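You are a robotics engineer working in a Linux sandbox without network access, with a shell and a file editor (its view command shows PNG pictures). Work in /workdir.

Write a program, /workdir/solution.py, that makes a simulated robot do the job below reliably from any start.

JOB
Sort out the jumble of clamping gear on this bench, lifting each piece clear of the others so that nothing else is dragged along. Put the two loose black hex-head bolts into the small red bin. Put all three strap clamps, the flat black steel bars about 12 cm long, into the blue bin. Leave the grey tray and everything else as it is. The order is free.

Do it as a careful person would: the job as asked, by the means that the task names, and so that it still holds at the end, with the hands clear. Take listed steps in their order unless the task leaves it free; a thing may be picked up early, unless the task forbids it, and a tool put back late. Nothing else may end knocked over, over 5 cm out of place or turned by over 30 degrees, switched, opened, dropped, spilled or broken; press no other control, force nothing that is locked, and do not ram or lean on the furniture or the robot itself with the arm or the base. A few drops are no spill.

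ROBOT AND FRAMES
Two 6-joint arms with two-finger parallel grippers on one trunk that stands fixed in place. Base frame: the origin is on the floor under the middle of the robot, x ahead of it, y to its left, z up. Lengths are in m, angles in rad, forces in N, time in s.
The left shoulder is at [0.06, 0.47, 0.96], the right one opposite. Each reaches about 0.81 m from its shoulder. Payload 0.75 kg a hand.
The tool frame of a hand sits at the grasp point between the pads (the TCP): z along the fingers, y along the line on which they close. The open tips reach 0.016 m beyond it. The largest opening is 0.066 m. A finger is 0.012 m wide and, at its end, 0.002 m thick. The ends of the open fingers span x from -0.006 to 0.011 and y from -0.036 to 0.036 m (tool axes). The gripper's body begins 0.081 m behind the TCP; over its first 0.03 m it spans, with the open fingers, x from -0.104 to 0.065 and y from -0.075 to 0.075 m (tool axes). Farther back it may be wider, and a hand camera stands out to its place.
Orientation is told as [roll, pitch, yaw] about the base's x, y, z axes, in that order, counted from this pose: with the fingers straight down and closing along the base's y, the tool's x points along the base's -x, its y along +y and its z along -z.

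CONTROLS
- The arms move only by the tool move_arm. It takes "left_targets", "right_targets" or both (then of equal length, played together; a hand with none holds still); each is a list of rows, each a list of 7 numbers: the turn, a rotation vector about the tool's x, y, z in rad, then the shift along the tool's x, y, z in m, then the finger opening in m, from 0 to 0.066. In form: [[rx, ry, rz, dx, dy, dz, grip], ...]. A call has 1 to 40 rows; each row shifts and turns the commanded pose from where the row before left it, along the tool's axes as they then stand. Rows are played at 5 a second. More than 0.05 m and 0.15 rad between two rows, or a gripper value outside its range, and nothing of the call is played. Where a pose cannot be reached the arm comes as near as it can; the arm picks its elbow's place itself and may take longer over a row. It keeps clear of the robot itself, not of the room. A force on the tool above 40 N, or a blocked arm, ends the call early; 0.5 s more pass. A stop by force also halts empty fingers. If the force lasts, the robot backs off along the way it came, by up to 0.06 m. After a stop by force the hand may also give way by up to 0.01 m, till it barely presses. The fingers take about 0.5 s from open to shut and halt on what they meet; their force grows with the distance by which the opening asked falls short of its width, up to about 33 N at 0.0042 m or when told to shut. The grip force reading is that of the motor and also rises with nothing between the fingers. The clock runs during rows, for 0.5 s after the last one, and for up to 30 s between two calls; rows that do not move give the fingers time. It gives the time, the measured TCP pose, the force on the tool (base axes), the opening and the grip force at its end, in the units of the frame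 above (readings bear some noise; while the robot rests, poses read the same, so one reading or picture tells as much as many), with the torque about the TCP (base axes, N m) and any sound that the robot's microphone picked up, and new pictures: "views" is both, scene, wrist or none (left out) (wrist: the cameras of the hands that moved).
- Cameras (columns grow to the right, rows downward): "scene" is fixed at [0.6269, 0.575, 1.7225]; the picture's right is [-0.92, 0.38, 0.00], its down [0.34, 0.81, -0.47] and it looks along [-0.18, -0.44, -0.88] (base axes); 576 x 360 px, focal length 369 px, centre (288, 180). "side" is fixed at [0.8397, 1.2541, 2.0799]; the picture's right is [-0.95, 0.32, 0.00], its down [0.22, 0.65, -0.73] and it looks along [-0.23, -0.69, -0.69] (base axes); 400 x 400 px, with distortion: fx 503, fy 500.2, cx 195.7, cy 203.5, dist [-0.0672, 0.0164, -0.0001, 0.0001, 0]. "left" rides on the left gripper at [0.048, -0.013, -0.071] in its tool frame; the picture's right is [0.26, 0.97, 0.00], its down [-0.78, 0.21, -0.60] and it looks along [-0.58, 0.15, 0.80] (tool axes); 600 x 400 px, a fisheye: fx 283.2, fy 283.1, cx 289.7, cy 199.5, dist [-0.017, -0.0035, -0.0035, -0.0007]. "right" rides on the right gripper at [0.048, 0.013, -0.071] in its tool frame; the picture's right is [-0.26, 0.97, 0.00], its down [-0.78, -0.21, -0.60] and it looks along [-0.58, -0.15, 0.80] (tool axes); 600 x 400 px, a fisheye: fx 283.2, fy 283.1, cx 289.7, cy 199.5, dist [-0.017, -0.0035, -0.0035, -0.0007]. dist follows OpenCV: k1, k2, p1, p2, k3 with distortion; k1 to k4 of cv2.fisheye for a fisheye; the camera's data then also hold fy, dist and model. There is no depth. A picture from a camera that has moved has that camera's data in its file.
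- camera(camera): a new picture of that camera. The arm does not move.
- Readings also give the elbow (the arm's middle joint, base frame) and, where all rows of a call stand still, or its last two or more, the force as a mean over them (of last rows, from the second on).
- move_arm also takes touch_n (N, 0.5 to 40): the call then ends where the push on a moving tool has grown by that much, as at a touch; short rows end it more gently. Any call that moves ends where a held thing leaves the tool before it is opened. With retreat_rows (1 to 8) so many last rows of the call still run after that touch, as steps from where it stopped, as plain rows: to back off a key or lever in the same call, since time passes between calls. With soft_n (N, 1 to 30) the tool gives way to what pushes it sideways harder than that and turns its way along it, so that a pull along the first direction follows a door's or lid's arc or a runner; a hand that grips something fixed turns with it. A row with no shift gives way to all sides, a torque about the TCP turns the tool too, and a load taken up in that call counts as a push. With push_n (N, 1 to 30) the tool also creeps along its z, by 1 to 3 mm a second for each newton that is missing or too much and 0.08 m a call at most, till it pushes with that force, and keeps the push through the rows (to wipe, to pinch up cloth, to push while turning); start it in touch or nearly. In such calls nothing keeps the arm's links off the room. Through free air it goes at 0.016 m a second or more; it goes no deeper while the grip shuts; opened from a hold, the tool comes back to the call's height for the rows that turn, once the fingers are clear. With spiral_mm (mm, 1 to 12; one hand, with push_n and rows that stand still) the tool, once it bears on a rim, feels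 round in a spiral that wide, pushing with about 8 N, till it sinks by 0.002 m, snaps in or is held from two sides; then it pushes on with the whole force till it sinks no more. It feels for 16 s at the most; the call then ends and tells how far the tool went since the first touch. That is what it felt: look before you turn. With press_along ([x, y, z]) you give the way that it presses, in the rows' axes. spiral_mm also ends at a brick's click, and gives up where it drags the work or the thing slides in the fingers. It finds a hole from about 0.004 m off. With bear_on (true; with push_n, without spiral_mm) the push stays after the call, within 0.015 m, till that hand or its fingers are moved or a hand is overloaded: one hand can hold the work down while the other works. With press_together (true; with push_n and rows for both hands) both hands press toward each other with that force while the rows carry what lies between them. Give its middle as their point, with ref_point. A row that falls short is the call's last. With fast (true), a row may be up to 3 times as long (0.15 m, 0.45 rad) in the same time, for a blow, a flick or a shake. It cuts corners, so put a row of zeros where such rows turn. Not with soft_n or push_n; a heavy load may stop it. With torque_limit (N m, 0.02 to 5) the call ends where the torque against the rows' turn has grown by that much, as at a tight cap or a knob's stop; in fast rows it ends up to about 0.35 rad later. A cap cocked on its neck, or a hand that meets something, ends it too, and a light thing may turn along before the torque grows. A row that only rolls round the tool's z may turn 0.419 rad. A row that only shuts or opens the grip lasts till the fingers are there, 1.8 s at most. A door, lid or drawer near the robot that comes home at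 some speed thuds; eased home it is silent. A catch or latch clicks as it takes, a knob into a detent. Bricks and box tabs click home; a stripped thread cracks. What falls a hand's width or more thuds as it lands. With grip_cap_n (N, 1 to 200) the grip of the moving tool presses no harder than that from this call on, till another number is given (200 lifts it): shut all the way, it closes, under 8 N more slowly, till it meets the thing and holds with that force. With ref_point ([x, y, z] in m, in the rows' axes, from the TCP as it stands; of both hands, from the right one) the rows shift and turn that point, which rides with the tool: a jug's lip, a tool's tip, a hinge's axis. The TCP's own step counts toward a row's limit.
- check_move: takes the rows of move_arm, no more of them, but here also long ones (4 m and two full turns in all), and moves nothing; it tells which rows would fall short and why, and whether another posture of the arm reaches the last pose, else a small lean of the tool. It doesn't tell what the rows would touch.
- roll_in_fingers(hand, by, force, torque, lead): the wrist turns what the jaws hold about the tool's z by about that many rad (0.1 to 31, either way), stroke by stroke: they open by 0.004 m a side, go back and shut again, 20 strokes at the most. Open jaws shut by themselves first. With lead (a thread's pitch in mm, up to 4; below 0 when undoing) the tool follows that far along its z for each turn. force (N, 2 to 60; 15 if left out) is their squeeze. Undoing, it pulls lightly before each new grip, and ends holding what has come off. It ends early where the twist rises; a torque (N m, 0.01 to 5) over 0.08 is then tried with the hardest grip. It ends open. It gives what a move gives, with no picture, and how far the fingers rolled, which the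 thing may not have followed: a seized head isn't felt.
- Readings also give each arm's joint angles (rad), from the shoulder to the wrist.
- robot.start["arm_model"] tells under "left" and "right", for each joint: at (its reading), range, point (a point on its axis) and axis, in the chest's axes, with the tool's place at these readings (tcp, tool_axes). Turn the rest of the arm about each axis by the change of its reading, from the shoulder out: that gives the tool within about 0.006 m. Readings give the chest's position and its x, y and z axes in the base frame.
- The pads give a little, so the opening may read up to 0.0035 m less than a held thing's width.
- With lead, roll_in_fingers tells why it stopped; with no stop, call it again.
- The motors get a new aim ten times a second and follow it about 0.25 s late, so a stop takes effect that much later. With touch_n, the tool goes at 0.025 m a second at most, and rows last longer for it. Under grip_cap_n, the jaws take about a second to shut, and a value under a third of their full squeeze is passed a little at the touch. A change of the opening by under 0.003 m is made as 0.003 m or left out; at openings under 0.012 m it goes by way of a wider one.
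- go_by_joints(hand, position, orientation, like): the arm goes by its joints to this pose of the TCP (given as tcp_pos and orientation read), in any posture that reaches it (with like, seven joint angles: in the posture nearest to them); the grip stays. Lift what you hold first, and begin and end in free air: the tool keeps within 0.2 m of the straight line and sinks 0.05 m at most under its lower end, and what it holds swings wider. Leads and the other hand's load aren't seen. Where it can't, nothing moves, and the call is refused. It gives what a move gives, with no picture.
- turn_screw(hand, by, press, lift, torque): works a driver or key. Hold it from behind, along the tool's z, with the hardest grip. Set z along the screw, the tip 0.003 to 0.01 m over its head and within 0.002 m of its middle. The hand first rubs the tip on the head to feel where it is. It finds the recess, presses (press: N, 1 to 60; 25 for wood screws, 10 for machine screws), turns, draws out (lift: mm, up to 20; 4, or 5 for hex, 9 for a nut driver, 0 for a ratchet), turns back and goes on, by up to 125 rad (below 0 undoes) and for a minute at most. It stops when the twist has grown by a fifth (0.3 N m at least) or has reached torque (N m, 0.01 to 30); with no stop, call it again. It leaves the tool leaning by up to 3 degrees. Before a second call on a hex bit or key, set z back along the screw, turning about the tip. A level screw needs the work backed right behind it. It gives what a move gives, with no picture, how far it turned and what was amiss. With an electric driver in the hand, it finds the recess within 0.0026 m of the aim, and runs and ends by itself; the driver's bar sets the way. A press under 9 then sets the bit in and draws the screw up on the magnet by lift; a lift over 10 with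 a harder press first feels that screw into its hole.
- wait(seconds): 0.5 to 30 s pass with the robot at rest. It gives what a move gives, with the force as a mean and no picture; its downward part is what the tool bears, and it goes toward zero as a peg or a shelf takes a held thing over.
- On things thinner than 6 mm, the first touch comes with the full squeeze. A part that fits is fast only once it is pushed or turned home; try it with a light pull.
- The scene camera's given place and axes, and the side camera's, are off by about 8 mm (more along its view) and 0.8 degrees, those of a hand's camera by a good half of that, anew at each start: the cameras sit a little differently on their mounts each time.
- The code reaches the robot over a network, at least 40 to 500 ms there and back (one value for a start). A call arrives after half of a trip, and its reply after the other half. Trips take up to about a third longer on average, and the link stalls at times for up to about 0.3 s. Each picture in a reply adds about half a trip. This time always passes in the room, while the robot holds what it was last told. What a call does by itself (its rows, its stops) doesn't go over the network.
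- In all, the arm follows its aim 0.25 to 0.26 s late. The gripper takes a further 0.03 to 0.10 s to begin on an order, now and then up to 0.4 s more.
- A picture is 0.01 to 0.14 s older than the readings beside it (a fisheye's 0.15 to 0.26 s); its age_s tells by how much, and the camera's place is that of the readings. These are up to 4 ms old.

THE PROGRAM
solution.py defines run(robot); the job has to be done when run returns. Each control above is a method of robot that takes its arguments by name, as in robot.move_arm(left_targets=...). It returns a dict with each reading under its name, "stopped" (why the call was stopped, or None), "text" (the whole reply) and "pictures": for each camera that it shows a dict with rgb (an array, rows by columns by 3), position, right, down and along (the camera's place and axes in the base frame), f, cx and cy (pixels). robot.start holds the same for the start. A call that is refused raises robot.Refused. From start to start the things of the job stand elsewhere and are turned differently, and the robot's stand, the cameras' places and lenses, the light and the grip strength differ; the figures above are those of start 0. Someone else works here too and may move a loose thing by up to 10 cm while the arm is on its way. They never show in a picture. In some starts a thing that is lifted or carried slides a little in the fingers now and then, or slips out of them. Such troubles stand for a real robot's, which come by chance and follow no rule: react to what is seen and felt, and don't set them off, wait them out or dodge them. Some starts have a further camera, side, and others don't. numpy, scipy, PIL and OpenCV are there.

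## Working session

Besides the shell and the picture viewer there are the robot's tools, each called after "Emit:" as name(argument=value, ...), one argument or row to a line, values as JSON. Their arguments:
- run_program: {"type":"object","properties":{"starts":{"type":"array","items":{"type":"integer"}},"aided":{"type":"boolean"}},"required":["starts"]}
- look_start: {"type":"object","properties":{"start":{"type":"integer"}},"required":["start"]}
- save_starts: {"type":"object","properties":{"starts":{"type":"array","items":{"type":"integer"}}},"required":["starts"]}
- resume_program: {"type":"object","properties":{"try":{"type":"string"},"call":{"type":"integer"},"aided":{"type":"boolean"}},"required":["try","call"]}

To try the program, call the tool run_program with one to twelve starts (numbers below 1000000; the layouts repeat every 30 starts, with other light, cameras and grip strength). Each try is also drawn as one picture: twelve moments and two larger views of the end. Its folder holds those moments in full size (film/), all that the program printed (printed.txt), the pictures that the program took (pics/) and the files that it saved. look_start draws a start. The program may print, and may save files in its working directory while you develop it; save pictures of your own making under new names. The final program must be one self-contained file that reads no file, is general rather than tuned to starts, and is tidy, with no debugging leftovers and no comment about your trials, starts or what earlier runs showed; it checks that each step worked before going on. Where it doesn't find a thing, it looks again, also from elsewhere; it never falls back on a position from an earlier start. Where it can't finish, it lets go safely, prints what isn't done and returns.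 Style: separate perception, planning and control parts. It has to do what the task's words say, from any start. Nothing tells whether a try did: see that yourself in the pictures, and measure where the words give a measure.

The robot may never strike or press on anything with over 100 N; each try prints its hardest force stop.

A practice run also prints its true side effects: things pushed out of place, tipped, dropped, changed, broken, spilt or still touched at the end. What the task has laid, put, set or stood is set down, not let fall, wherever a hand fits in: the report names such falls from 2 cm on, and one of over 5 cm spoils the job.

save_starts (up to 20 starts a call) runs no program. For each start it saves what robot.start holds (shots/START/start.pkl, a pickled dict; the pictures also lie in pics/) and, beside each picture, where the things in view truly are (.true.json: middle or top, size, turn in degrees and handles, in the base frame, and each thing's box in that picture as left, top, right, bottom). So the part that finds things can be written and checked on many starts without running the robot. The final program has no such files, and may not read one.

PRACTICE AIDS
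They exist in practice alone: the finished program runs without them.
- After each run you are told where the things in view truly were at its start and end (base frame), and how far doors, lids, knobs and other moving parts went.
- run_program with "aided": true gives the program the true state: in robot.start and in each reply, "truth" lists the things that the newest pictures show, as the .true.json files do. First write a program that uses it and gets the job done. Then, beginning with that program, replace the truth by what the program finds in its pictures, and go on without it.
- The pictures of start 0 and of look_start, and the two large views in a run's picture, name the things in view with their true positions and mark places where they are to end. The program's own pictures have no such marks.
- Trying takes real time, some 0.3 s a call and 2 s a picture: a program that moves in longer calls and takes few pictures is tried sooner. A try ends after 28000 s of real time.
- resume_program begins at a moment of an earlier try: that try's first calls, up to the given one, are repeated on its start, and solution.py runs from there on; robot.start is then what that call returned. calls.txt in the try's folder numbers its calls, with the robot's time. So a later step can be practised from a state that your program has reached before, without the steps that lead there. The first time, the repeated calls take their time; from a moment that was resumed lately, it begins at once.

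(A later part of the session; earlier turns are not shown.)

View /tmp/t299.png

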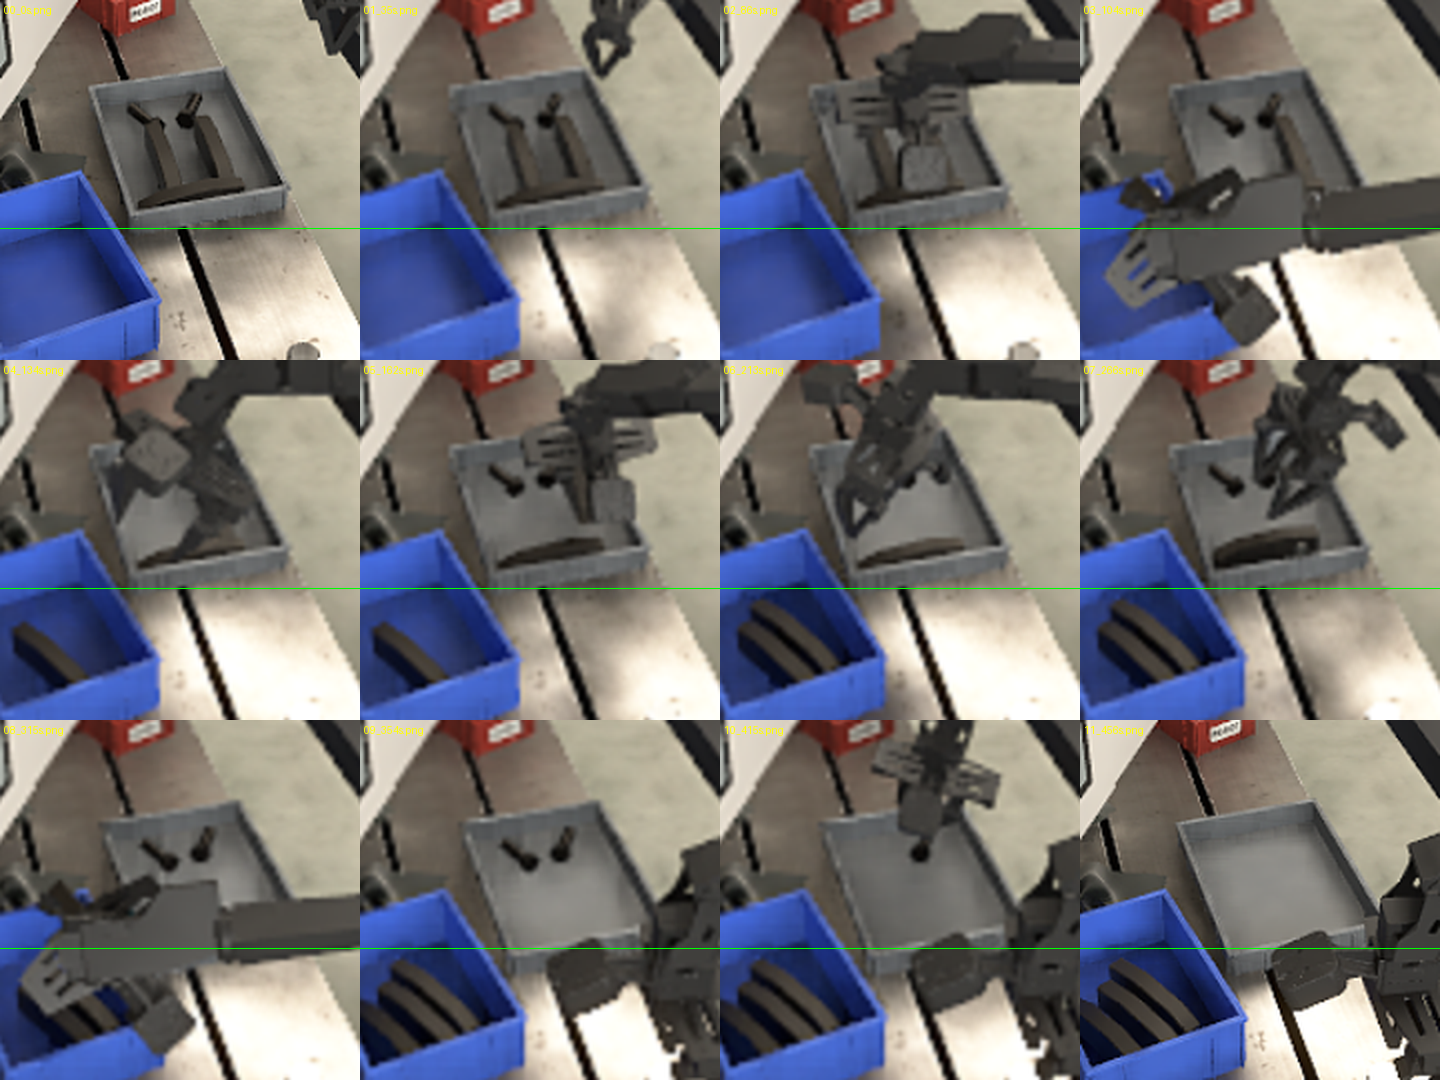

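```bash
cd /workdir && python3 - <<'E'
from PIL import Image, ImageDraw
import json, numpy as np
ns=['087','089','093','096','099','103']
W=Image.new('RGB',(1800,800))
for i,n in enumerate(ns):
    im=Image.open(f'runs/065_start299/pics/{n}_left.png').convert('RGB')
    j=json.load(open(f'runs/065_start299/pics/{n}_left.json')); print(n,np.round(j['position'],3),np.round(j['along'],2),np.round(j['right'],2))
    d=ImageDraw.Draw(im); d.text((4,4),n,fill='yellow')
    W.paste(im,(600*(i%3),400*(i//3)))
W.save('/tmp/w299.png')
E
ls src; wc -l src/*
```

```text
087 [0.488 0.048 0.963] [-0.19 -0.2  -0.96] [ 0.32 -0.94  0.13]
089 [0.486 0.045 0.93 ] [-0.2  -0.18 -0.96] [ 0.3  -0.95  0.11]
093 [0.486 0.039 0.939] [-0.26 -0.1  -0.96] [ 0.3  -0.95  0.01]
096 [0.524 0.043 0.947] [ 0.37 -0.89 -0.26] [0.89 0.26 0.37]
099 [0.509 0.176 0.993] [-0.21  0.2  -0.96] [-0.78  0.56  0.29]
103 [0.684 0.23  0.988] [-0.06 -0.4  -0.91] [-0.88 -0.41  0.23]
00_head.py
10_geometry.py
20_models.py
30_view.py
35_search.py
40_estimate.py
50_scene.py
60_arm.py
64_route.py
66_place.py
68_grasp.py
70_control.py
80_worker.py
90_job.py
    18 src/00_head.py
   170 src/10_geometry.py
   164 src/20_models.py
   250 src/30_view.py
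   208 src/35_search.py
   113 src/40_estimate.py
   342 src/50_scene.py
   153 src/60_arm.py
   221 src/64_route.py
   147 src/66_place.py
   163 src/68_grasp.py
   134 src/70_control.py
   206 src/80_worker.py
   214 src/90_job.py
  2503 total
```

View /tmp/w299.png

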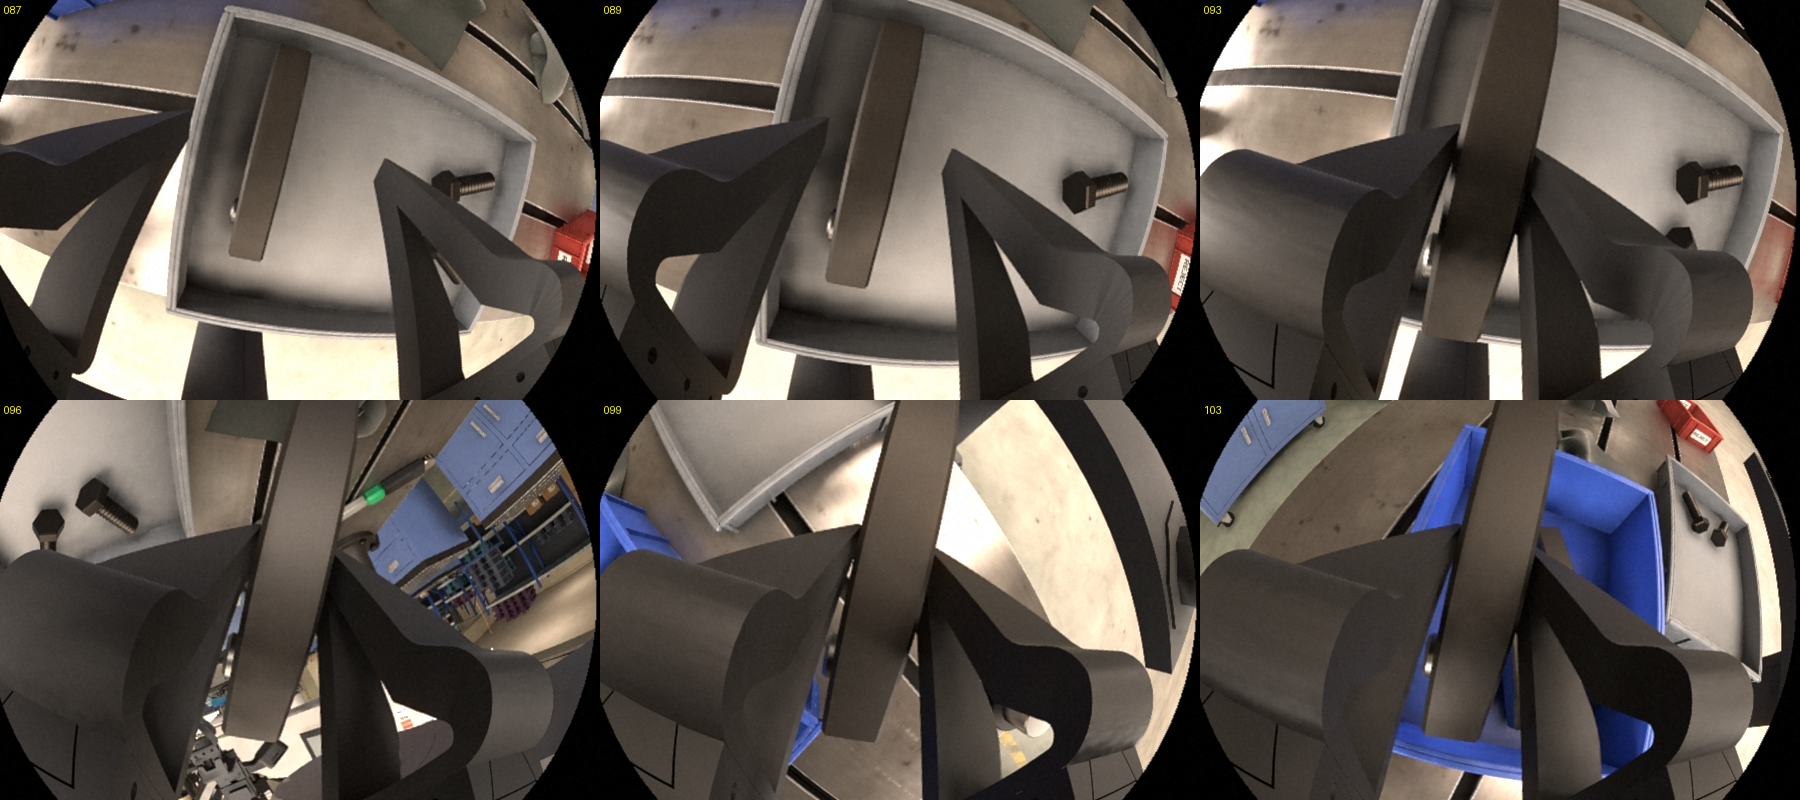

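```bash
cd /workdir && cat src/64_route.py src/66_place.py
```

```text
# --------------------------------------------------------------------------------------
# Planning: routes
# --------------------------------------------------------------------------------------

CARRY_HEIGHTS = BENCH_TOP + np.array([0.086, 0.098, 0.112])  # of the lowest point of hand and load
HEIGHT_COSTS = np.array([1.4, 0.4, 0.0])
CLUTTER_HEIGHT = BENCH_TOP + 0.08  # the other things on the bench stay below it
CEILING = BENCH_TOP + 0.4  # the tapping arm's bars run above it
REAR = 0.08  # the robot's own body stands behind it
BEST_SIGHT = unit(np.array([-0.32, 0.0, 0.95]))  # from a hand's camera, clear of the fingers
DRAWN_IN, PARKED = (0.42, 1.75), (0.42, 1.5)  # upper arm and elbow
TUCKED_IN = (0.3, 1.85, 0.0, 1.1, 1.5)  # all joints but the swivel
DETOUR = np.array([0.5, 0.4, 0.5, 0.8, 0.6, 1.5])  # how far each joint strays on a detour
ROUTE_LEANS = np.linspace(-0.48, 0.48, 9)
HOPELESS = 15.0  # a plan of this cost is not tried
FINGER_EDGES = FINGER.corners[[(0, 3), (2, 4), (1, 5), (1, 6)], :]
FINGER_POINTS = np.vstack([np.linspace(*edge, 17) for edge in FINGER_EDGES]
                          + [FINGER.points[FINGER.points[:, 2] < -0.038][::2]])


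def finger_points(side, offsets):
    return (FINGER_POINTS + np.multiply.outer(offsets, [[0.0, 1.0, 0.0]])) * (1, side, 1)


def hand_points(opening, load=None):
    """Points on the edges of the hand and of its load, in the tool's frame."""
    parts = [HAND.points, HAND.corners] + [finger_points(side, opening / 2) for side in (1, -1)]
    if load is not None:
        shape = load.shape
        spine = np.linspace(*shape.ends, 14)
        parts.append(carry(load.pose, np.vstack([shape.corners, shape.points[::2], spine])))
    return np.vstack(parts)


def crowding(points, obstacles):
    """A cost for each cloud of points: 0 in the open, 1 at a touch, steep beyond."""
    cost, flat = np.zeros(points.shape[:-2]), points.reshape(-1, 3)
    columns = np.ascontiguousarray(flat.T)
    for thing in obstacles:
        bulk, margin = thing.shape.bulk, thing.shape.margin
        corners = carry(thing.pose, bulk.corners).T
        near = ((columns > corners.min(1, keepdims=True) - margin)
                & (columns < corners.max(1, keepdims=True) + margin)).all(0)
        gaps = np.full(len(flat), margin)
        gaps[near] = bulk.distance(carry(inverse(thing.pose), flat[near]), margin)
        gap = gaps.reshape(points.shape[:-1]).min(-1)
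        cost += ((1 - gap / margin) ** 2 - 1500 * np.minimum(gap, 0)) * margin / 0.008
    return cost


def low_body_cost(poses):
    """A cost for tool poses that bring the hand's body down among the things on the bench."""
    return (np.maximum(CLUTTER_HEIGHT - lowest(poses, HAND.corners), 0) / 0.035) ** 2


def dense(corners, step=0.07):
    """A path of joint angles through corners, in small steps."""
    parts = [np.linspace(a, b, int(np.abs(b - a).max() / step) + 2)[1:]
             for a, b in zip(corners, corners[1:])]
    return np.vstack([corners[0]] + parts)


def plumb_path(arm, poses, heights, least_upper=-np.inf):
    """Joint angles at heights straight above tool poses."""
    above = shifted(poses[..., None, :, :], np.multiply.outer(heights, UP))
    return arm.with_upper_arm(arm.joints(above), least_upper)


def over(arm, pose, opening, obstacles):
    """The postures straight above a pose, up to the travelling height or, if cramped, nearly so."""
    rise = CARRY_HEIGHTS[0] - lowest(pose, hand_points(opening))
    path = plumb_path(arm, pose, np.linspace(0, rise, 9))
    costs = crowding(arm.swept(path[6:], hand_points(FULL_OPENING)), obstacles) + (0.8, 0.4, 0)
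    return path[:7 + costs.argmin()]


def least_upper_for(shape, joints):
    """The shoulder can hold and lower a heavy load at a distance, but it cannot raise it."""
    return joints[..., UPPER] if shape.heavy else -np.inf


def cheapest_track(costs):
    """A column for each row, beginning and ending by the middle one and never skipping any."""
    columns, middle = np.arange(costs.shape[1]), costs.shape[1] // 2
    totals, track = [1e9 * (columns != middle)], [middle]
    for row in np.minimum(costs, 1e6):
        totals.append(row + minimum_filter1d(totals[-1], 3))
    for total in totals[:0:-1]:
        track.append(np.where(abs(columns - track[-1]) < 2, total, np.inf).argmin())
    return track[:0:-1]


def raised_path(arm, corners, points, obstacles, leans, tiers):
    """The way through some postures, raised to one of the tiers above all that is on the bench.

    Where that gives more room, the hand takes on one of the leans.
    """
    path = np.pad(dense(corners), ((len(leans) // 3,), (0,)), "edge")
    layers = np.tile(path[:, None, None], (1, len(leans), len(tiers), 1))
    layers = arm.leaning(layers, layers[..., UPPER], layers[..., ELBOW], leans[:, None])
    poses = arm.tool_pose(path)
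    levels, places = lowest(poses, points), poses[:, :2, 3]
    gone, to_go = np.linalg.norm(places - places[[0, -1], None], axis=-1)
    ramps = np.maximum(0.024 - 0.5 * gone, tiers[0] - levels[-1] - 0.25 * to_go).clip(0)
    heights = np.maximum(tiers - np.outer(ramps, (1, 0, 0)), levels[:, None])
    for _ in range(3):
        layers = arm.raised(layers, heights[:, None] - lowest(arm.tool_pose(layers), points))
    costs = HEIGHT_COSTS + arm.strain(layers) + crowding(arm.swept(layers, points[::3]), obstacles)
    track = np.arange(len(path)), cheapest_track(costs.min(2) + 2.5 * np.abs(leans))
    path = layers[(*track, minimum_filter1d(costs[track].argmin(1), 3))]
    return dense(arm.stepped(dense([corners[0], *path, corners[-1]])))


def path_cost(arm, path, points, obstacles):
    """A cost for coming near things, going astray and tilting; infinite beyond the arm's reach."""
    if arm.leeway(path).min() < min(arm.leeway(path[0]), 0) - 0.02:
        return np.inf
    swept = arm.swept(path, points)
    tops, backs = swept[:, :len(points), 2].max(1), swept[:, :len(points), 0].min(1)
    astray = np.maximum(tops - max(tops[0], CEILING), 3 * (min(backs[0], REAR) - backs))
    costs = crowding(swept, obstacles) + 40 * astray.clip(0)
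    tilts = angle_of(-arm.tool_axes(path)[:, 2, 2])
    costs += 6 * np.maximum(tilts - max(tilts[0], tilts[-1], 0.8), 0) ** 2
    unavoidable = max(costs[0] - 3, 0)
    return costs.max() - unavoidable + 0.5 * costs.mean()


def swung_in(arm, start, goal):
    """Two postures just beyond the ends of a way, with the hand leaning toward the shoulder."""
    ends = np.array([start, goal])
    ends[:, SWIVEL] += 0.15 * np.sign(ends[:, SWIVEL] - ends[::-1, SWIVEL])
    lean = np.pi + 0.2 - np.angle(arm.hand_in_plane(ends)) % (2 * np.pi)
    return arm.leaning(ends, *np.outer(start[1:3], (1, 1)), lean)


def plain_vias(arm, start, goal, heavy):
    """Pairs of postures to pass on a way: straight on, or swivelling at one reach."""
    vias = [np.linspace(start, goal, 4)[1:3]]
    for reach in [start[1:3], goal[1:3]] + ([] if heavy else [DRAWN_IN]):
        vias.append(np.array([np.r_[end[0], reach, end[3:]] for end in (start, goal)]))
    return vias + ([swung_in(arm, start, goal)] if heavy else [])


def plan_route(arm, start, goal, opening, obstacles, load=None, detours=0, duck=0.0):
    """The cost and path of the best way between two postures. If it is tight, detours are tried.

    duck is how much lower than usual the hand travels.
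    """
    points, heavy = hand_points(opening, load), load and load.shape.heavy
    plain = plain_vias(arm, start, goal, heavy)
    best_cost, best_path, best_vias = np.inf, None, plain[0]
    random = np.random.default_rng(0)
    for rank in range(len(plain) + detours):
        is_plain = rank < len(plain)
        handicap = 0.15 * rank if is_plain else 9.0 if load else 0.8
        if best_cost < handicap + 0.15:
            break
        if is_plain:
            vias = plain[rank]
        else:
            parent = best_vias if rank % 3 else plain[random.integers(len(plain))]
            vias = parent + random.normal(size=(2, 6)) * DETOUR * random.random(6) ** 2
            if heavy:
                vias[:, UPPER] = np.sort(vias[:, UPPER]).clip(start[UPPER], goal[UPPER])
        corners = [start, *vias, goal]
        winding = (np.abs(np.diff(corners, axis=0)).sum(0) - np.abs(goal - start)).sum()
        for leans in (np.zeros(1), ROUTE_LEANS):
            path = raised_path(arm, corners, points, obstacles, leans, CARRY_HEIGHTS - duck)
            cost = path_cost(arm, path, points, obstacles) + 0.1 * winding + handicap
            if cost < best_cost:
                best_cost, best_path, best_vias = cost, path, vias
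            if best_cost < 2 or not is_plain:
                break
    return best_cost, best_path


def plan_unfold(arm, now, obstacles):
    """The way for an arm that is folded back: round to where its elbow has most room, and up."""
    def cost(path):
        tightness = crowding(arm.swept(path, hand_points(FULL_OPENING)), obstacles).max()
        return tightness + np.ptp(path[:, SWIVEL])

    swivels = np.sign(arm.shoulder[1]) * np.linspace(-0.6, 1.2, 7)  # from inward to outward
    return min((dense([now, np.r_[swivel, now[1:]], np.r_[swivel, TUCKED_IN],
                       np.r_[swivels[0], TUCKED_IN]]) for swivel in swivels), key=cost)


def plan_park(arm, obstacles):
    """A posture near the shoulder with room all round."""
    swivels = -np.sign(arm.shoulder[1]) * np.array([0.15, -0.15, 0.3, 0.45])
    postures = arm.with_wrist(swivels, *np.outer(PARKED, np.ones(4)), FINGERS_DOWN)
    swept, room = arm.swept(postures, hand_points(FULL_OPENING)), np.full(4, 0.06)
    for thing in obstacles:
        gaps = thing.shape.bulk.distance(carry(inverse(thing.pose), swept), 0.06)
        room = np.minimum(room, gaps.min(1))
    return postures[room.argmax()]


def plan_look(arm, now, camera, spots, obstacles, earlier):
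    """A posture from which the camera sees most of the spots anew, or None."""
    centre = spots.mean(0)
    bearing = np.arctan2(*(centre - arm.shoulder)[1::-1])
    swing, pitch, spin, distance = combinations(
        (-0.5, 0, 0.5), (0, 0.25, 0.5, 0.75), (-0.8, -0.4, 0, 0.4, 0.8), (0.19, 0.24, 0.3, 0.4))
    axes = about(2, bearing + swing) @ about(1, -pitch) @ about(2, spin) @ FINGERS_DOWN
    ahead = camera.mount[:3, 3] + distance[:, None] * BEST_SIGHT
    poses = make_pose(centre, axes) @ make_pose(-ahead)
    joints, points, eyes = arm.joints(poses), hand_points(FULL_OPENING), poses @ camera.mount
    shown = camera.view.shows(camera.view.pixels(carry(inverse(eyes), spots))).mean(1)
    costs = (arm.strain(joints) + 3 * crowding(arm.swept(joints, points[::3]), obstacles)
             + 5 * (1 - shown + distance) + 2 * pitch ** 2 + 0.05 * np.abs(joints - now).sum(-1))
    for eye in earlier:
        costs += 3 * np.exp(-((eyes[:, :3, 3] - eye) ** 2).sum(1) / 0.08 ** 2)
    heights = carry(poses, points)[..., 2]
    costs[(heights.min(1) < CARRY_HEIGHTS[1]) | (heights.max(1) > CEILING)] = np.inf
    costs[joints[:, ELBOW] < 0.6] = np.inf
    for i in np.argsort(costs)[:6]:
        if (costs[i] < HOPELESS
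                and plan_route(arm, now, joints[i], FULL_OPENING, obstacles)[0] < HOPELESS / 4):
            return joints[i]
    return None
# --------------------------------------------------------------------------------------
# Planning: places in a bin
# --------------------------------------------------------------------------------------

# Each kind of way down: the hand's outward lean at the floor, its further lean at the rim,
# and how far it sinks while it shifts across.
WAY_KINDS = box((0.0, 0.13, 0.26), (0.0, 0.2), (0.0, 0.034))
RELEASE_PLAY = 0.011  # by how much the fingers open to let go
NO_LANE = 9.0  # the cost of leaving a piece no room in its bin

# Where a piece goes, how many are to follow it, and the arm that is to take it out again, if any.
Goal = collections.namedtuple("Goal", "container to_follow taker", defaults=(0, None))
Carry = collections.namedtuple("Carry", "cost route way_down")


def lanes_in(shape, size):
    """Where pieces of a size can lie side by side in a bin, with room for the fingers.

    Each row holds: pattern, lane, x, y, yaw. The lanes of one pattern fit beside each other.
    """
    inner, rows = 2 * (shape.half - WALL), []
    pitch, border = size[1] + 0.016, size[1] / 2 + 0.026
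    patterns = itertools.product((0, 1), (2, 3, 4), np.linspace(-0.34, 0.34, 5))
    for pattern, (way, count, skew) in enumerate(patterns):
        slack = (inner[1 - way] - (count - 1) * pitch - 2 * border) / (count + 1)
        if not -0.002 < slack < 0.016:
            continue
        free = (inner[way] - size[0]) / 2 - 0.011
        alongs = np.linspace(0, free, 1 + round(free / 0.025))
        for lane, along, flip in itertools.product(range(count), {*alongs, *-alongs}, (0, np.pi)):
            across = (lane - (count - 1) / 2) * (pitch + slack)
            x, y = np.roll((along, across), way)
            rows.append((pattern, lane, x, y, way * np.pi / 2 + flip + skew))
    return np.array(rows)


def ways_down(arm, load, container, lanes, top, floor, least_upper):
    """Postures from above a bin's rim down to each spot, by all the kinds of way there are.

    A slanted way enters over the pattern's nearest spot and shifts across under the rim.
    """
    corners = carry(load.lie, load.shape.corners)
    middle = (corners.min(0) + corners.max(0)) / 2
    spots = container.pose @ make_pose(lanes[:, 2:5] * (1, 1, 0), about(2, lanes[:, 4]))
    outward = spots[:, :3, 3] - arm.shoulder
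    same_pattern = lanes[:, :1] == lanes[:, 0]
    nearest = np.where(same_pattern, np.linalg.norm(outward, axis=1), np.inf).argmin(1)
    lean, entry_lean, dip = WAY_KINDS.T[..., None]
    shares, progress = np.array([(1, 0.85, 0.45, 0, 0), (0, 0.55, 0.9, 1, 100)])
    levels = np.maximum(top - np.where(dip > 0, dip, 0.057) * progress, floor)
    leans = lean + entry_lean * (levels - floor) / (top - floor)
    shifts = (outward[nearest] - outward)[:, None, None] * ((dip > 0) * shares)[..., None]
    turns = unit(np.cross(outward, UP))[:, None, None] * leans[..., None]
    upright = spots @ make_pose(-middle) @ load.lie @ inverse(load.pose)
    poses = reached = nudged(upright[:, None, None], np.concatenate([shifts, turns], -1))
    for _ in range(5):
        misses = levels - lowest(reached, carry(load.pose, load.shape.corners))
        poses = shifted(poses, np.multiply.outer(misses, UP))
        ways = arm.with_upper_arm(arm.joints(poses), least_upper)
        ways = arm.with_elbow(ways, np.minimum(ways[..., -1:, ELBOW], EASY_ELBOW))
        reached = arm.tool_pose(ways)
    return ways.reshape(-1, len(shares), 6)


def awkwardness(arm, ways, load, floor):
    """A cost for each way down: for straining the arm, and for leaving the load high or tilted."""
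    poses, kinds = arm.tool_pose(ways), np.tile(WAY_KINDS, (len(ways) // len(WAY_KINDS), 1))
    lying = poses[:, -1] @ load.pose @ inverse(load.lie)
    fall = lying[:, 2, 3] + lowest(load.lie, load.shape.corners) - floor
    swing = np.ptp(ways, axis=1).max(-1)
    stretching = np.ptp(np.minimum(ways[:, :-1, ELBOW], STRETCHED), axis=1) * (kinds[:, 2] > 0)
    return ((arm.strain(ways) + low_body_cost(poses)).max(-1) + (fall / 0.012) ** 2
            + 12 * (1 - lying[:, 2, 2]) + kinds @ (0, 2, 9) + 60 * stretching
            + np.where(swing < 1.0, swing ** 2, np.inf))


def costs_left_over(keys, lane_of, costs, to_follow):
    """For each way down, what it will cost the pieces to follow to take the lanes beside it."""
    lane_costs = np.array([costs[lane_of == i].min(initial=NO_LANE) for i in range(len(keys))])
    left_over = np.zeros(len(costs))
    for i, (pattern, lane) in enumerate(keys):
        others = sorted(lane_costs[(keys[:, 0] == pattern) & (keys[:, 1] != lane)])
        left_over[lane_of == i] = 0.5 * sum((others + [NO_LANE] * to_follow)[:to_follow])
    return left_over


def costs_of_taking(arm, poses):
    """How hard an arm finds it to take a piece at each of the poses: far off, or crosswise."""
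    outward = (poses[:, :3, 3] - arm.shoulder) * (1, 1, 0)
    alignment = np.abs((unit(outward) * poses[:, :3, 0]).sum(1))
    return 30 * np.maximum(np.linalg.norm(outward, axis=1) - 0.4, 0) + 8 * (1 - alignment)


def place_options(arm, start, load, width, goal, obstacles, top, floor):
    """Ways down into a container, with their costs and those that they leave to later steps.

    The pieces to follow no longer count for a way at whose top the hand has arrived.
    """
    lanes = lanes_in(goal.container.shape, np.ptp(carry(load.lie, load.shape.corners), axis=0))
    least_upper = least_upper_for(load.shape, start)
    ways = ways_down(arm, load, goal.container, lanes, top, floor, least_upper)
    change = np.abs(ways[:, 0] - start).sum(-1)
    costs = awkwardness(arm, ways, load, floor) + 0.05 * change ** 2

    keys, lane_of = np.unique(lanes[:, :2].repeat(len(WAY_KINDS), 0), axis=0, return_inverse=True)
    points = hand_points(width + RELEASE_PLAY / 2, load)
    kept = np.flatnonzero(costs < min(costs.min() + 5, HOPELESS))
    rough = crowding(arm.swept(ways[kept][:, (0, 3, 4)], points[::8]), obstacles).max(-1)
    order = kept[np.argsort(costs[kept] + rough)]
    kept = np.concatenate([order[lane_of[order] == lane][:5] for lane in range(len(keys))])
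    costs = costs[kept] + crowding(arm.swept(ways[kept], points), obstacles).max(-1)
    left_over = costs_left_over(keys, lane_of[kept], costs, goal.to_follow)
    left_over = (left_over + 1.2) * np.minimum(change[kept] / 0.6, 1)
    if goal.taker:
        left_over += costs_of_taking(goal.taker, arm.tool_pose(ways[kept, -1]) @ load.pose)
    return costs, left_over, ways[kept]


def plan_carry(arm, start, load, width, goal, obstacles, detours=0, duck=0.0):
    """The best Carry that brings a load to its Goal, or None.

    Only where the container's floor has no room is the load laid on what is there already.
    """
    tops = [top_of(thing) + 0.002 for thing in obstacles
            if thing.shape is load.shape and lies_in(thing, goal.container)]
    for storey, floor in enumerate([BENCH_TOP + FLOOR] + sorted(tops)[-1:]):
        costs, left_over, ways = place_options(
            arm, start, load, width, goal, obstacles, CARRY_HEIGHTS[0] - duck, floor)
        totals = np.where(costs < HOPELESS, costs + left_over, np.inf)
        best = Carry(np.inf, None, None)
        for i in np.argsort(totals)[:8]:
            if totals[i] < best.cost - 1.5:
                cost, route = plan_route(
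                    arm, start, ways[i, 0], width, obstacles, load, detours, duck)
                if cost < HOPELESS and cost + totals[i] < best.cost:
                    best = Carry(cost + totals[i], route, ways[i])
        if best.route is not None:
            return best._replace(cost=best.cost + storey * HOPELESS)
    return None


def up_to_rim(arm, route, load, container):
    """A long route only as far as a container's rim, where it pays to look again."""
    poses = arm.tool_pose(route)
    corners = carry(inverse(container.pose) @ poses @ load.pose, load.shape.corners)
    near = np.argmax((np.abs(corners[..., :2]) - container.shape.half).max(-1).min(-1) < 0.025)
    return route[:near] if gap_between(poses[0], poses[near])[0] > 0.07 else route
```

```bash
cd /workdir && cat src/70_control.py src/80_worker.py
```

```text
# --------------------------------------------------------------------------------------
# Control
# --------------------------------------------------------------------------------------

BRISK, GENTLE = 0.03, 0.007  # the tool's way in one row
JOINT_PACE = np.array([0.045, 0.035, 0.06, 0.1, 0.1, 0.12])
JOINT_STIFFNESS = np.array([np.inf, 265.0, 227.0, 78.0, 37.0, 10.0])
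JOINT_FRICTION = np.array([0.0025, 0.01, 0.008, 0.004, 0.005, 0.004])  # as the lag that it causes
FOLLOW_RATE = 0.6  # the share of the way to its aim that a joint covers in one row
CLAMP_WEIGHT = 6.4
MOST_ROWS = 40
MOST_RESUMPTIONS = 3


class Setback(Exception):
    """A step did not work."""


class ForceStop(Setback):
    """A move was ended by the force on the tool."""


class Hand:
    """Moves one soft arm along paths of joint angles, aiming ahead by what it will lag."""

    def __init__(self, robot, side):
        self.robot, self.side = robot, side
        self.arm, self.motors = ArmModel(robot.start, side), ArmModel(robot.start, side)
        self.opening, self.load = FULL_OPENING, None
        self.take_readings(robot.start)
        self.aim_at_reading()

    @property
    def pose(self):
        return nudged(self.reading, self.arm.offset)

    @property
    def is_empty(self):
        return self.width < 0.008

    def take_readings(self, reply):
        axes = Rotation.from_euler("xyz", reply[self.side + "_orientation"]).as_matrix()
        self.reading = make_pose(reply[self.side + "_tcp_pos"], axes @ FINGERS_DOWN)
        self.joints = self.motors.joints(self.reading)
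        self.width = reply[self.side + "_gripper_width"]

    def aim_at_reading(self):
        self.aim, self.heading, self.bias = self.joints, np.zeros(6), np.zeros(6)

    def picture(self):
        return self.robot.camera(camera=self.side)["pictures"][self.side]

    def lag(self, joints):
        """How far the joints come to rest from their aim, by the way in which each last moved."""
        poses = self.motors.tool_pose(joints + np.vstack([np.zeros(6), 1e-3 * np.eye(6)]))
        falling, rising = -JOINT_FRICTION, JOINT_FRICTION.copy()
        palm = carry(poses[0], -0.1 * UP[None])[0]
        rising[UPPER] = 0.06 * np.linalg.norm((palm - self.motors.shoulder)[:2])
        lag = (falling * (1 + self.heading) + rising * (1 - self.heading)) / 2 + self.bias
        if self.load and self.load.shape.heavy:
            levers = (poses[1:, 2, 3] - poses[0, 2, 3]) / 1e-3
            lag -= 0.6 * CLAMP_WEIGHT * levers / JOINT_STIFFNESS
        return lag

    def paced(self, path, pace):
        """The postures to pass, one a row."""
        path = dense([self.joints, *path])
        ways = np.linalg.norm(np.diff(self.motors.tool_pose(path)[:, :3, 3], axis=0), axis=1)
        spans = np.maximum((np.abs(np.diff(path, axis=0)) / JOINT_PACE).max(1), ways / pace)
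        times = np.r_[0, np.cumsum(spans)]
        ticks = np.linspace(0, times[-1], int(times[-1]) + 2)
        return self.arm.stepped(np.stack([np.interp(ticks, times, angles) for angles in path.T], 1))

    def follow(self, path, pace=BRISK, may_touch=False):
        """Moves along the path and tells by how much the tool misses its end.

        Friction alone can stop a stretched arm by force; it then goes on from where it has got to.
        """
        for resumptions_left in range(MOST_RESUMPTIONS, -1, -1):
            postures = self.paced(path, pace)
            try:
                self.play(self.rows_along(postures))
                break
            except ForceStop:
                if not resumptions_left or self.joints[ELBOW] > STRETCHED:
                    raise
                passed = np.linalg.norm((postures[:-1] - self.joints) / JOINT_PACE, axis=1).argmin()
                path = postures[passed + 1:]
        if not may_touch:
            gain = 0.5 * min(self.joints[ELBOW] / STRETCHED, 1) ** 2
            errors = np.clip(self.joints - postures[-1], -0.02, 0.02)
            self.bias = np.clip(self.bias + gain * errors, -0.05, 0.05)
        return self.reading[:3, 3] - self.motors.tool_pose(postures[-1])[:3, 3]

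    def rows_along(self, postures):
        """The rows that lead through the postures; heading is the way each joint last moved."""
        trailing, rows = self.joints, []
        for before, joints in zip(postures, [*postures[1:], postures[-1]]):
            motion, step = FOLLOW_RATE * (joints - trailing), np.abs(joints - before)
            trailing = trailing + motion
            self.heading = np.clip(self.heading + motion / 8e-4, -1, 1)
            for resting, moving in ((UPPER, ELBOW), (ELBOW, UPPER)):
                if joints[ELBOW] < STRETCHED + 0.1 and step[resting] < 0.03 * step[moving] > 3e-4:
                    self.heading[resting] = 0.3 * self.heading[moving]
                    trailing[resting] = joints[resting]
            aim = joints - self.lag(joints)
            aim[ELBOW] = max(aim[ELBOW], 0.22)
            rows += self.rows_to(aim)
        return rows

    def rows_to(self, aim):
        shift, angle = gap_between(*self.motors.tool_pose(np.array([self.aim, aim])))
        count = int(max(shift / 0.04, angle / 0.14)) + 1
        poses, self.aim = self.motors.tool_pose(np.linspace(self.aim, aim, count + 1)), aim
        steps = inverse(poses[:-1]) @ poses[1:]
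        return [np.r_[turn_vector(step[:3, :3]), step[:3, 3]] for step in steps]

    def grip(self, opening):
        self.opening = min(opening, FULL_OPENING)
        self.play(np.zeros((3, 6)))

    def play(self, rows):
        """Sends rows to the robot, and checks that they were played and the load is still held."""
        rows = [[*map(float, row), float(self.opening)] for row in rows]
        for first in range(0, len(rows), MOST_ROWS):
            reply = self.robot.move_arm(**{self.side + "_targets": rows[first:first + MOST_ROWS]})
            self.take_readings(reply)
            trouble = reply["stopped"] or ("out of reach" in reply["text"] and "out of reach")
            if trouble:
                self.aim_at_reading()
            if self.load and self.is_empty:
                raise Setback(f"the {self.load.piece.name} slipped out")
            if trouble:
                raise (ForceStop if "force" in trouble else Setback)(trouble)
# --------------------------------------------------------------------------------------
# The steps of one arm
# --------------------------------------------------------------------------------------

class Worker:
    """One arm with its camera. A step that does not work raises a Setback.

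    way_out holds the postures by which the hand came down among the things, lowest first.
    """

    def __init__(self, hand, camera, scene):
        self.hand, self.arm, self.camera, self.scene = hand, hand.arm, camera, scene
        self.parked, self.way_out = hand.joints[UPPER] < 0, []

    @property
    def is_folded(self):
        """Whether the arm still rests with its elbow behind its shoulder."""
        return self.parked and self.hand.joints[UPPER] < 0

    def take_picture(self):
        hand, camera = self.hand, self.camera
        doubt = camera.advance(hand.picture(), hand.reading, hand.width, hand.load)
        self.scene.estimate.loosen(camera, doubt)

    def look(self):
        self.take_picture()
        self.scene.see(self.camera)
        self.arm.offset = self.camera.offset

    def watch(self, thing, expected):
        self.look()
        if thing.pose is None or not within(thing.pose, expected, 0.008, 0.12):
            raise Setback(f"the {thing.name} is not where it was seen before")

    def travel(self, joints):
        cost, route = plan_route(self.arm, self.hand.joints, joints, FULL_OPENING,
                                 self.scene.obstacles(), detours=200)
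        if cost > HOPELESS:
            raise Setback("the hand's way is not free")
        self.parked, self.way_out, self.hand.opening = False, [], FULL_OPENING
        self.hand.follow(route)

    def face(self, spots, earlier):
        """Brings the camera to see the spots from a new place, and tells whether there is one."""
        obstacles = self.scene.obstacles()
        joints = plan_look(self.arm, self.hand.joints, self.camera, spots, obstacles, earlier)
        if joints is not None:
            earlier.append((self.arm.tool_pose(joints) @ self.camera.mount)[:3, 3])
            self.travel(joints)
        return joints is not None

    def unfold(self):
        self.parked = False
        self.hand.follow(plan_unfold(self.arm, self.hand.joints, self.scene.obstacles()))
        self.park()

    def park(self):
        if not self.parked:
            self.travel(plan_park(self.arm, self.scene.obstacles()))
            self.parked = True

    def least_upper(self):
        load = self.hand.load
        return least_upper_for(load.shape, self.hand.joints) if load else -np.inf

    def over(self, pose, opening):
        return over(self.arm, pose, opening, self.scene.obstacles())

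    def rise(self, heights, pose, may_touch=False):
        """Moves through heights above a pose, and tells by how much it misses the last."""
        path = plumb_path(self.arm, pose, heights, self.least_upper())
        return self.hand.follow(path, GENTLE, may_touch)

    def take(self, piece, grasp):
        """Comes down on a piece, looking twice on the way, and shuts the fingers on it."""
        hand, planned_for = self.hand, piece.pose
        self.travel(self.over(piece.pose @ grasp.pose, grasp.opening)[-1])
        self.watch(piece, planned_for)
        pose, hand.opening = piece.pose @ grasp.pose, grasp.opening
        self.way_out = self.over(pose, grasp.opening)
        hover = top_of(piece) + 0.015 - lowest(pose, hand_points(grasp.opening))
        hand.follow(way_in(self.arm, piece, grasp, [hover]), GENTLE)
        self.watch(piece, planned_for)
        way = way_in(self.arm, piece, grasp, np.linspace(hover - 0.008, 0, 3))
        miss = hand.follow(way, GENTLE, may_touch=True)
        if miss[2] > (grasp.depth if grasp.ease_out else 0.007):
            raise Setback(f"the fingers did not get down beside the {piece.name}")
        self.scene.lose(piece)
        if not self.shut(grasp):
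            raise Setback(f"the fingers did not shut on the {piece.name} alone")
        piece.last_seen = None
        held = shifted(grasp.load.pose, -miss @ hand.pose[:3, :3] * (1, 0, 1))
        hand.load = Load(piece, held, grasp.load.lie)
        self.scene.stir(hand.pose[:3, 3])

    def shut(self, grasp):
        """Shuts the fingers, and tells whether what they hold is as wide as the piece.

        While a shallow grasp also catches the rim beside the piece, it is made a little higher.
        """
        hand, pose, tolerance = self.hand, self.hand.pose, max(0.0018, 0.075 * grasp.width)
        hand.grip(0.0)
        for height in (0.002, 0.004, 0.006, 0.008):
            if grasp.ease_out and hand.width > grasp.width + tolerance:
                hand.grip(grasp.opening)
                self.rise([height], pose, may_touch=True)
                hand.grip(0.0)
        return abs(hand.width - grasp.width) <= tolerance

    def lift(self):
        hand = self.hand
        hand.follow(plan_lift(self.arm, hand.pose, hand.load, self.scene.obstacles()), GENTLE)

    def feel_down(self, pose):
        """Lowers the load through a pose until it rests, and tells how far above that pose it does.

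        It rests when the tool lags more and more. The higher it is, the more lag that takes.
        """
        load, lags = self.hand.load, []
        clearance = lowest(pose @ load.pose, load.shape.corners) - BENCH_TOP - FLOOR
        for height in np.arange(0.003, -0.03 - clearance, -0.004):
            lags.append(self.rise([height], pose, may_touch=True)[2])
            if lags[-1] > max(0.0045 + 0.2 * max(clearance + height - 0.003, 0), min(lags) + 0.004):
                break
        self.rise([0.0], self.hand.pose, may_touch=True)
        return self.hand.pose[2, 3] - pose[2, 3]

    def let_go(self):
        hand, load = self.hand, self.hand.load
        self.scene.stir(hand.pose[:3, 3])
        self.scene.place(load.piece, settled(load.shape, hand.pose @ load.pose))
        hand.load = None
        self.get_clear()

    def ease_out(self, distance):
        """Sets the load down a little farther from the wall beside it."""
        hand = self.hand
        pose = shifted(hand.pose, distance * unit(hand.pose[:3, 1] * (1, 1, 0)))
        self.rise([0.008], hand.pose)
        self.rise([0.008], pose)
        self.way_out = self.over(pose, hand.width)[:7]
        self.feel_down(pose)
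        self.let_go()

    def way_to(self, goal):
        """A Carry for the load. One that has slid down may have to pass lower under the beam."""
        hand, obstacles = self.hand, self.scene.obstacles()
        for duck in (0.0, 0.005, 0.009):
            if plan := plan_carry(self.arm, hand.joints, hand.load, hand.width, goal, obstacles,
                                  detours=60, duck=duck):
                return plan
        raise Setback(f"there is no way into the {goal.container.name}")

    def approach(self, goal):
        """Carries the load over a container, looking on the way, and gives the way down into it."""
        hand, arm, container = self.hand, self.arm, goal.container
        for _ in range(7):
            self.look()
            if container.pose is None:
                raise Setback(f"the {container.name} is not where it was seen before")
            plan = self.way_to(goal)
            if within(hand.pose, arm.tool_pose(plan.way_down[0]), 0.015, 0.15):
                return plan.way_down
            self.way_out = []
            hand.follow(up_to_rim(arm, plan.route, hand.load, container))
        raise Setback(f"the hand did not get over the {container.name}")

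    def deliver(self, goal):
        """Sets the load down in a container, and looks at it."""
        hand, way = self.hand, self.approach(goal)
        self.way_out = way[::-1]
        if (hand.follow(way[:-1], GENTLE)[2] > 0.02
                or self.feel_down(self.arm.tool_pose(way[-1])) > 0.025):
            raise Setback(f"the way down into the {goal.container.name} is blocked")
        self.let_go()
        hand.grip(FULL_OPENING)
        self.look()

    def check_on(self, piece):
        """Makes sure that a piece lies as it was set down. If no view shows that, it is missing."""
        scene, viewpoints = self.scene, []
        while piece.pose is not None and scene.support(piece, self.camera.view, 0.0) < BORNE_OUT:
            corners = carry(piece.pose, piece.shape.corners)
            if len(viewpoints) < 2 and self.face(corners, viewpoints):
                self.look()
            else:
                scene.lose(piece)

    def put_down_here(self):
        self.way_out = [self.hand.joints]
        self.feel_down(self.hand.pose)
        self.let_go()

    def get_clear(self):
        """Takes the hand back up from among the things, with nothing in it but its load."""
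        hand, arm = self.hand, self.arm
        if hand.load and hand.is_empty:
            hand.load.piece.last_seen, hand.load = hand.pose @ hand.load.pose, None
        if not hand.load and hand.opening == 0:
            hand.grip(hand.width + RELEASE_PLAY)
        higher = [joints for joints in self.way_out
                  if arm.tool_pose(joints)[2, 3] > hand.pose[2, 3] + 0.008]
        if higher:
            path = arm.with_upper_arm(np.array(higher), self.least_upper())
            hand.follow([hand.joints, *path[arm.leeway(path) > -0.02]], 2 * GENTLE)
        self.way_out = []
```

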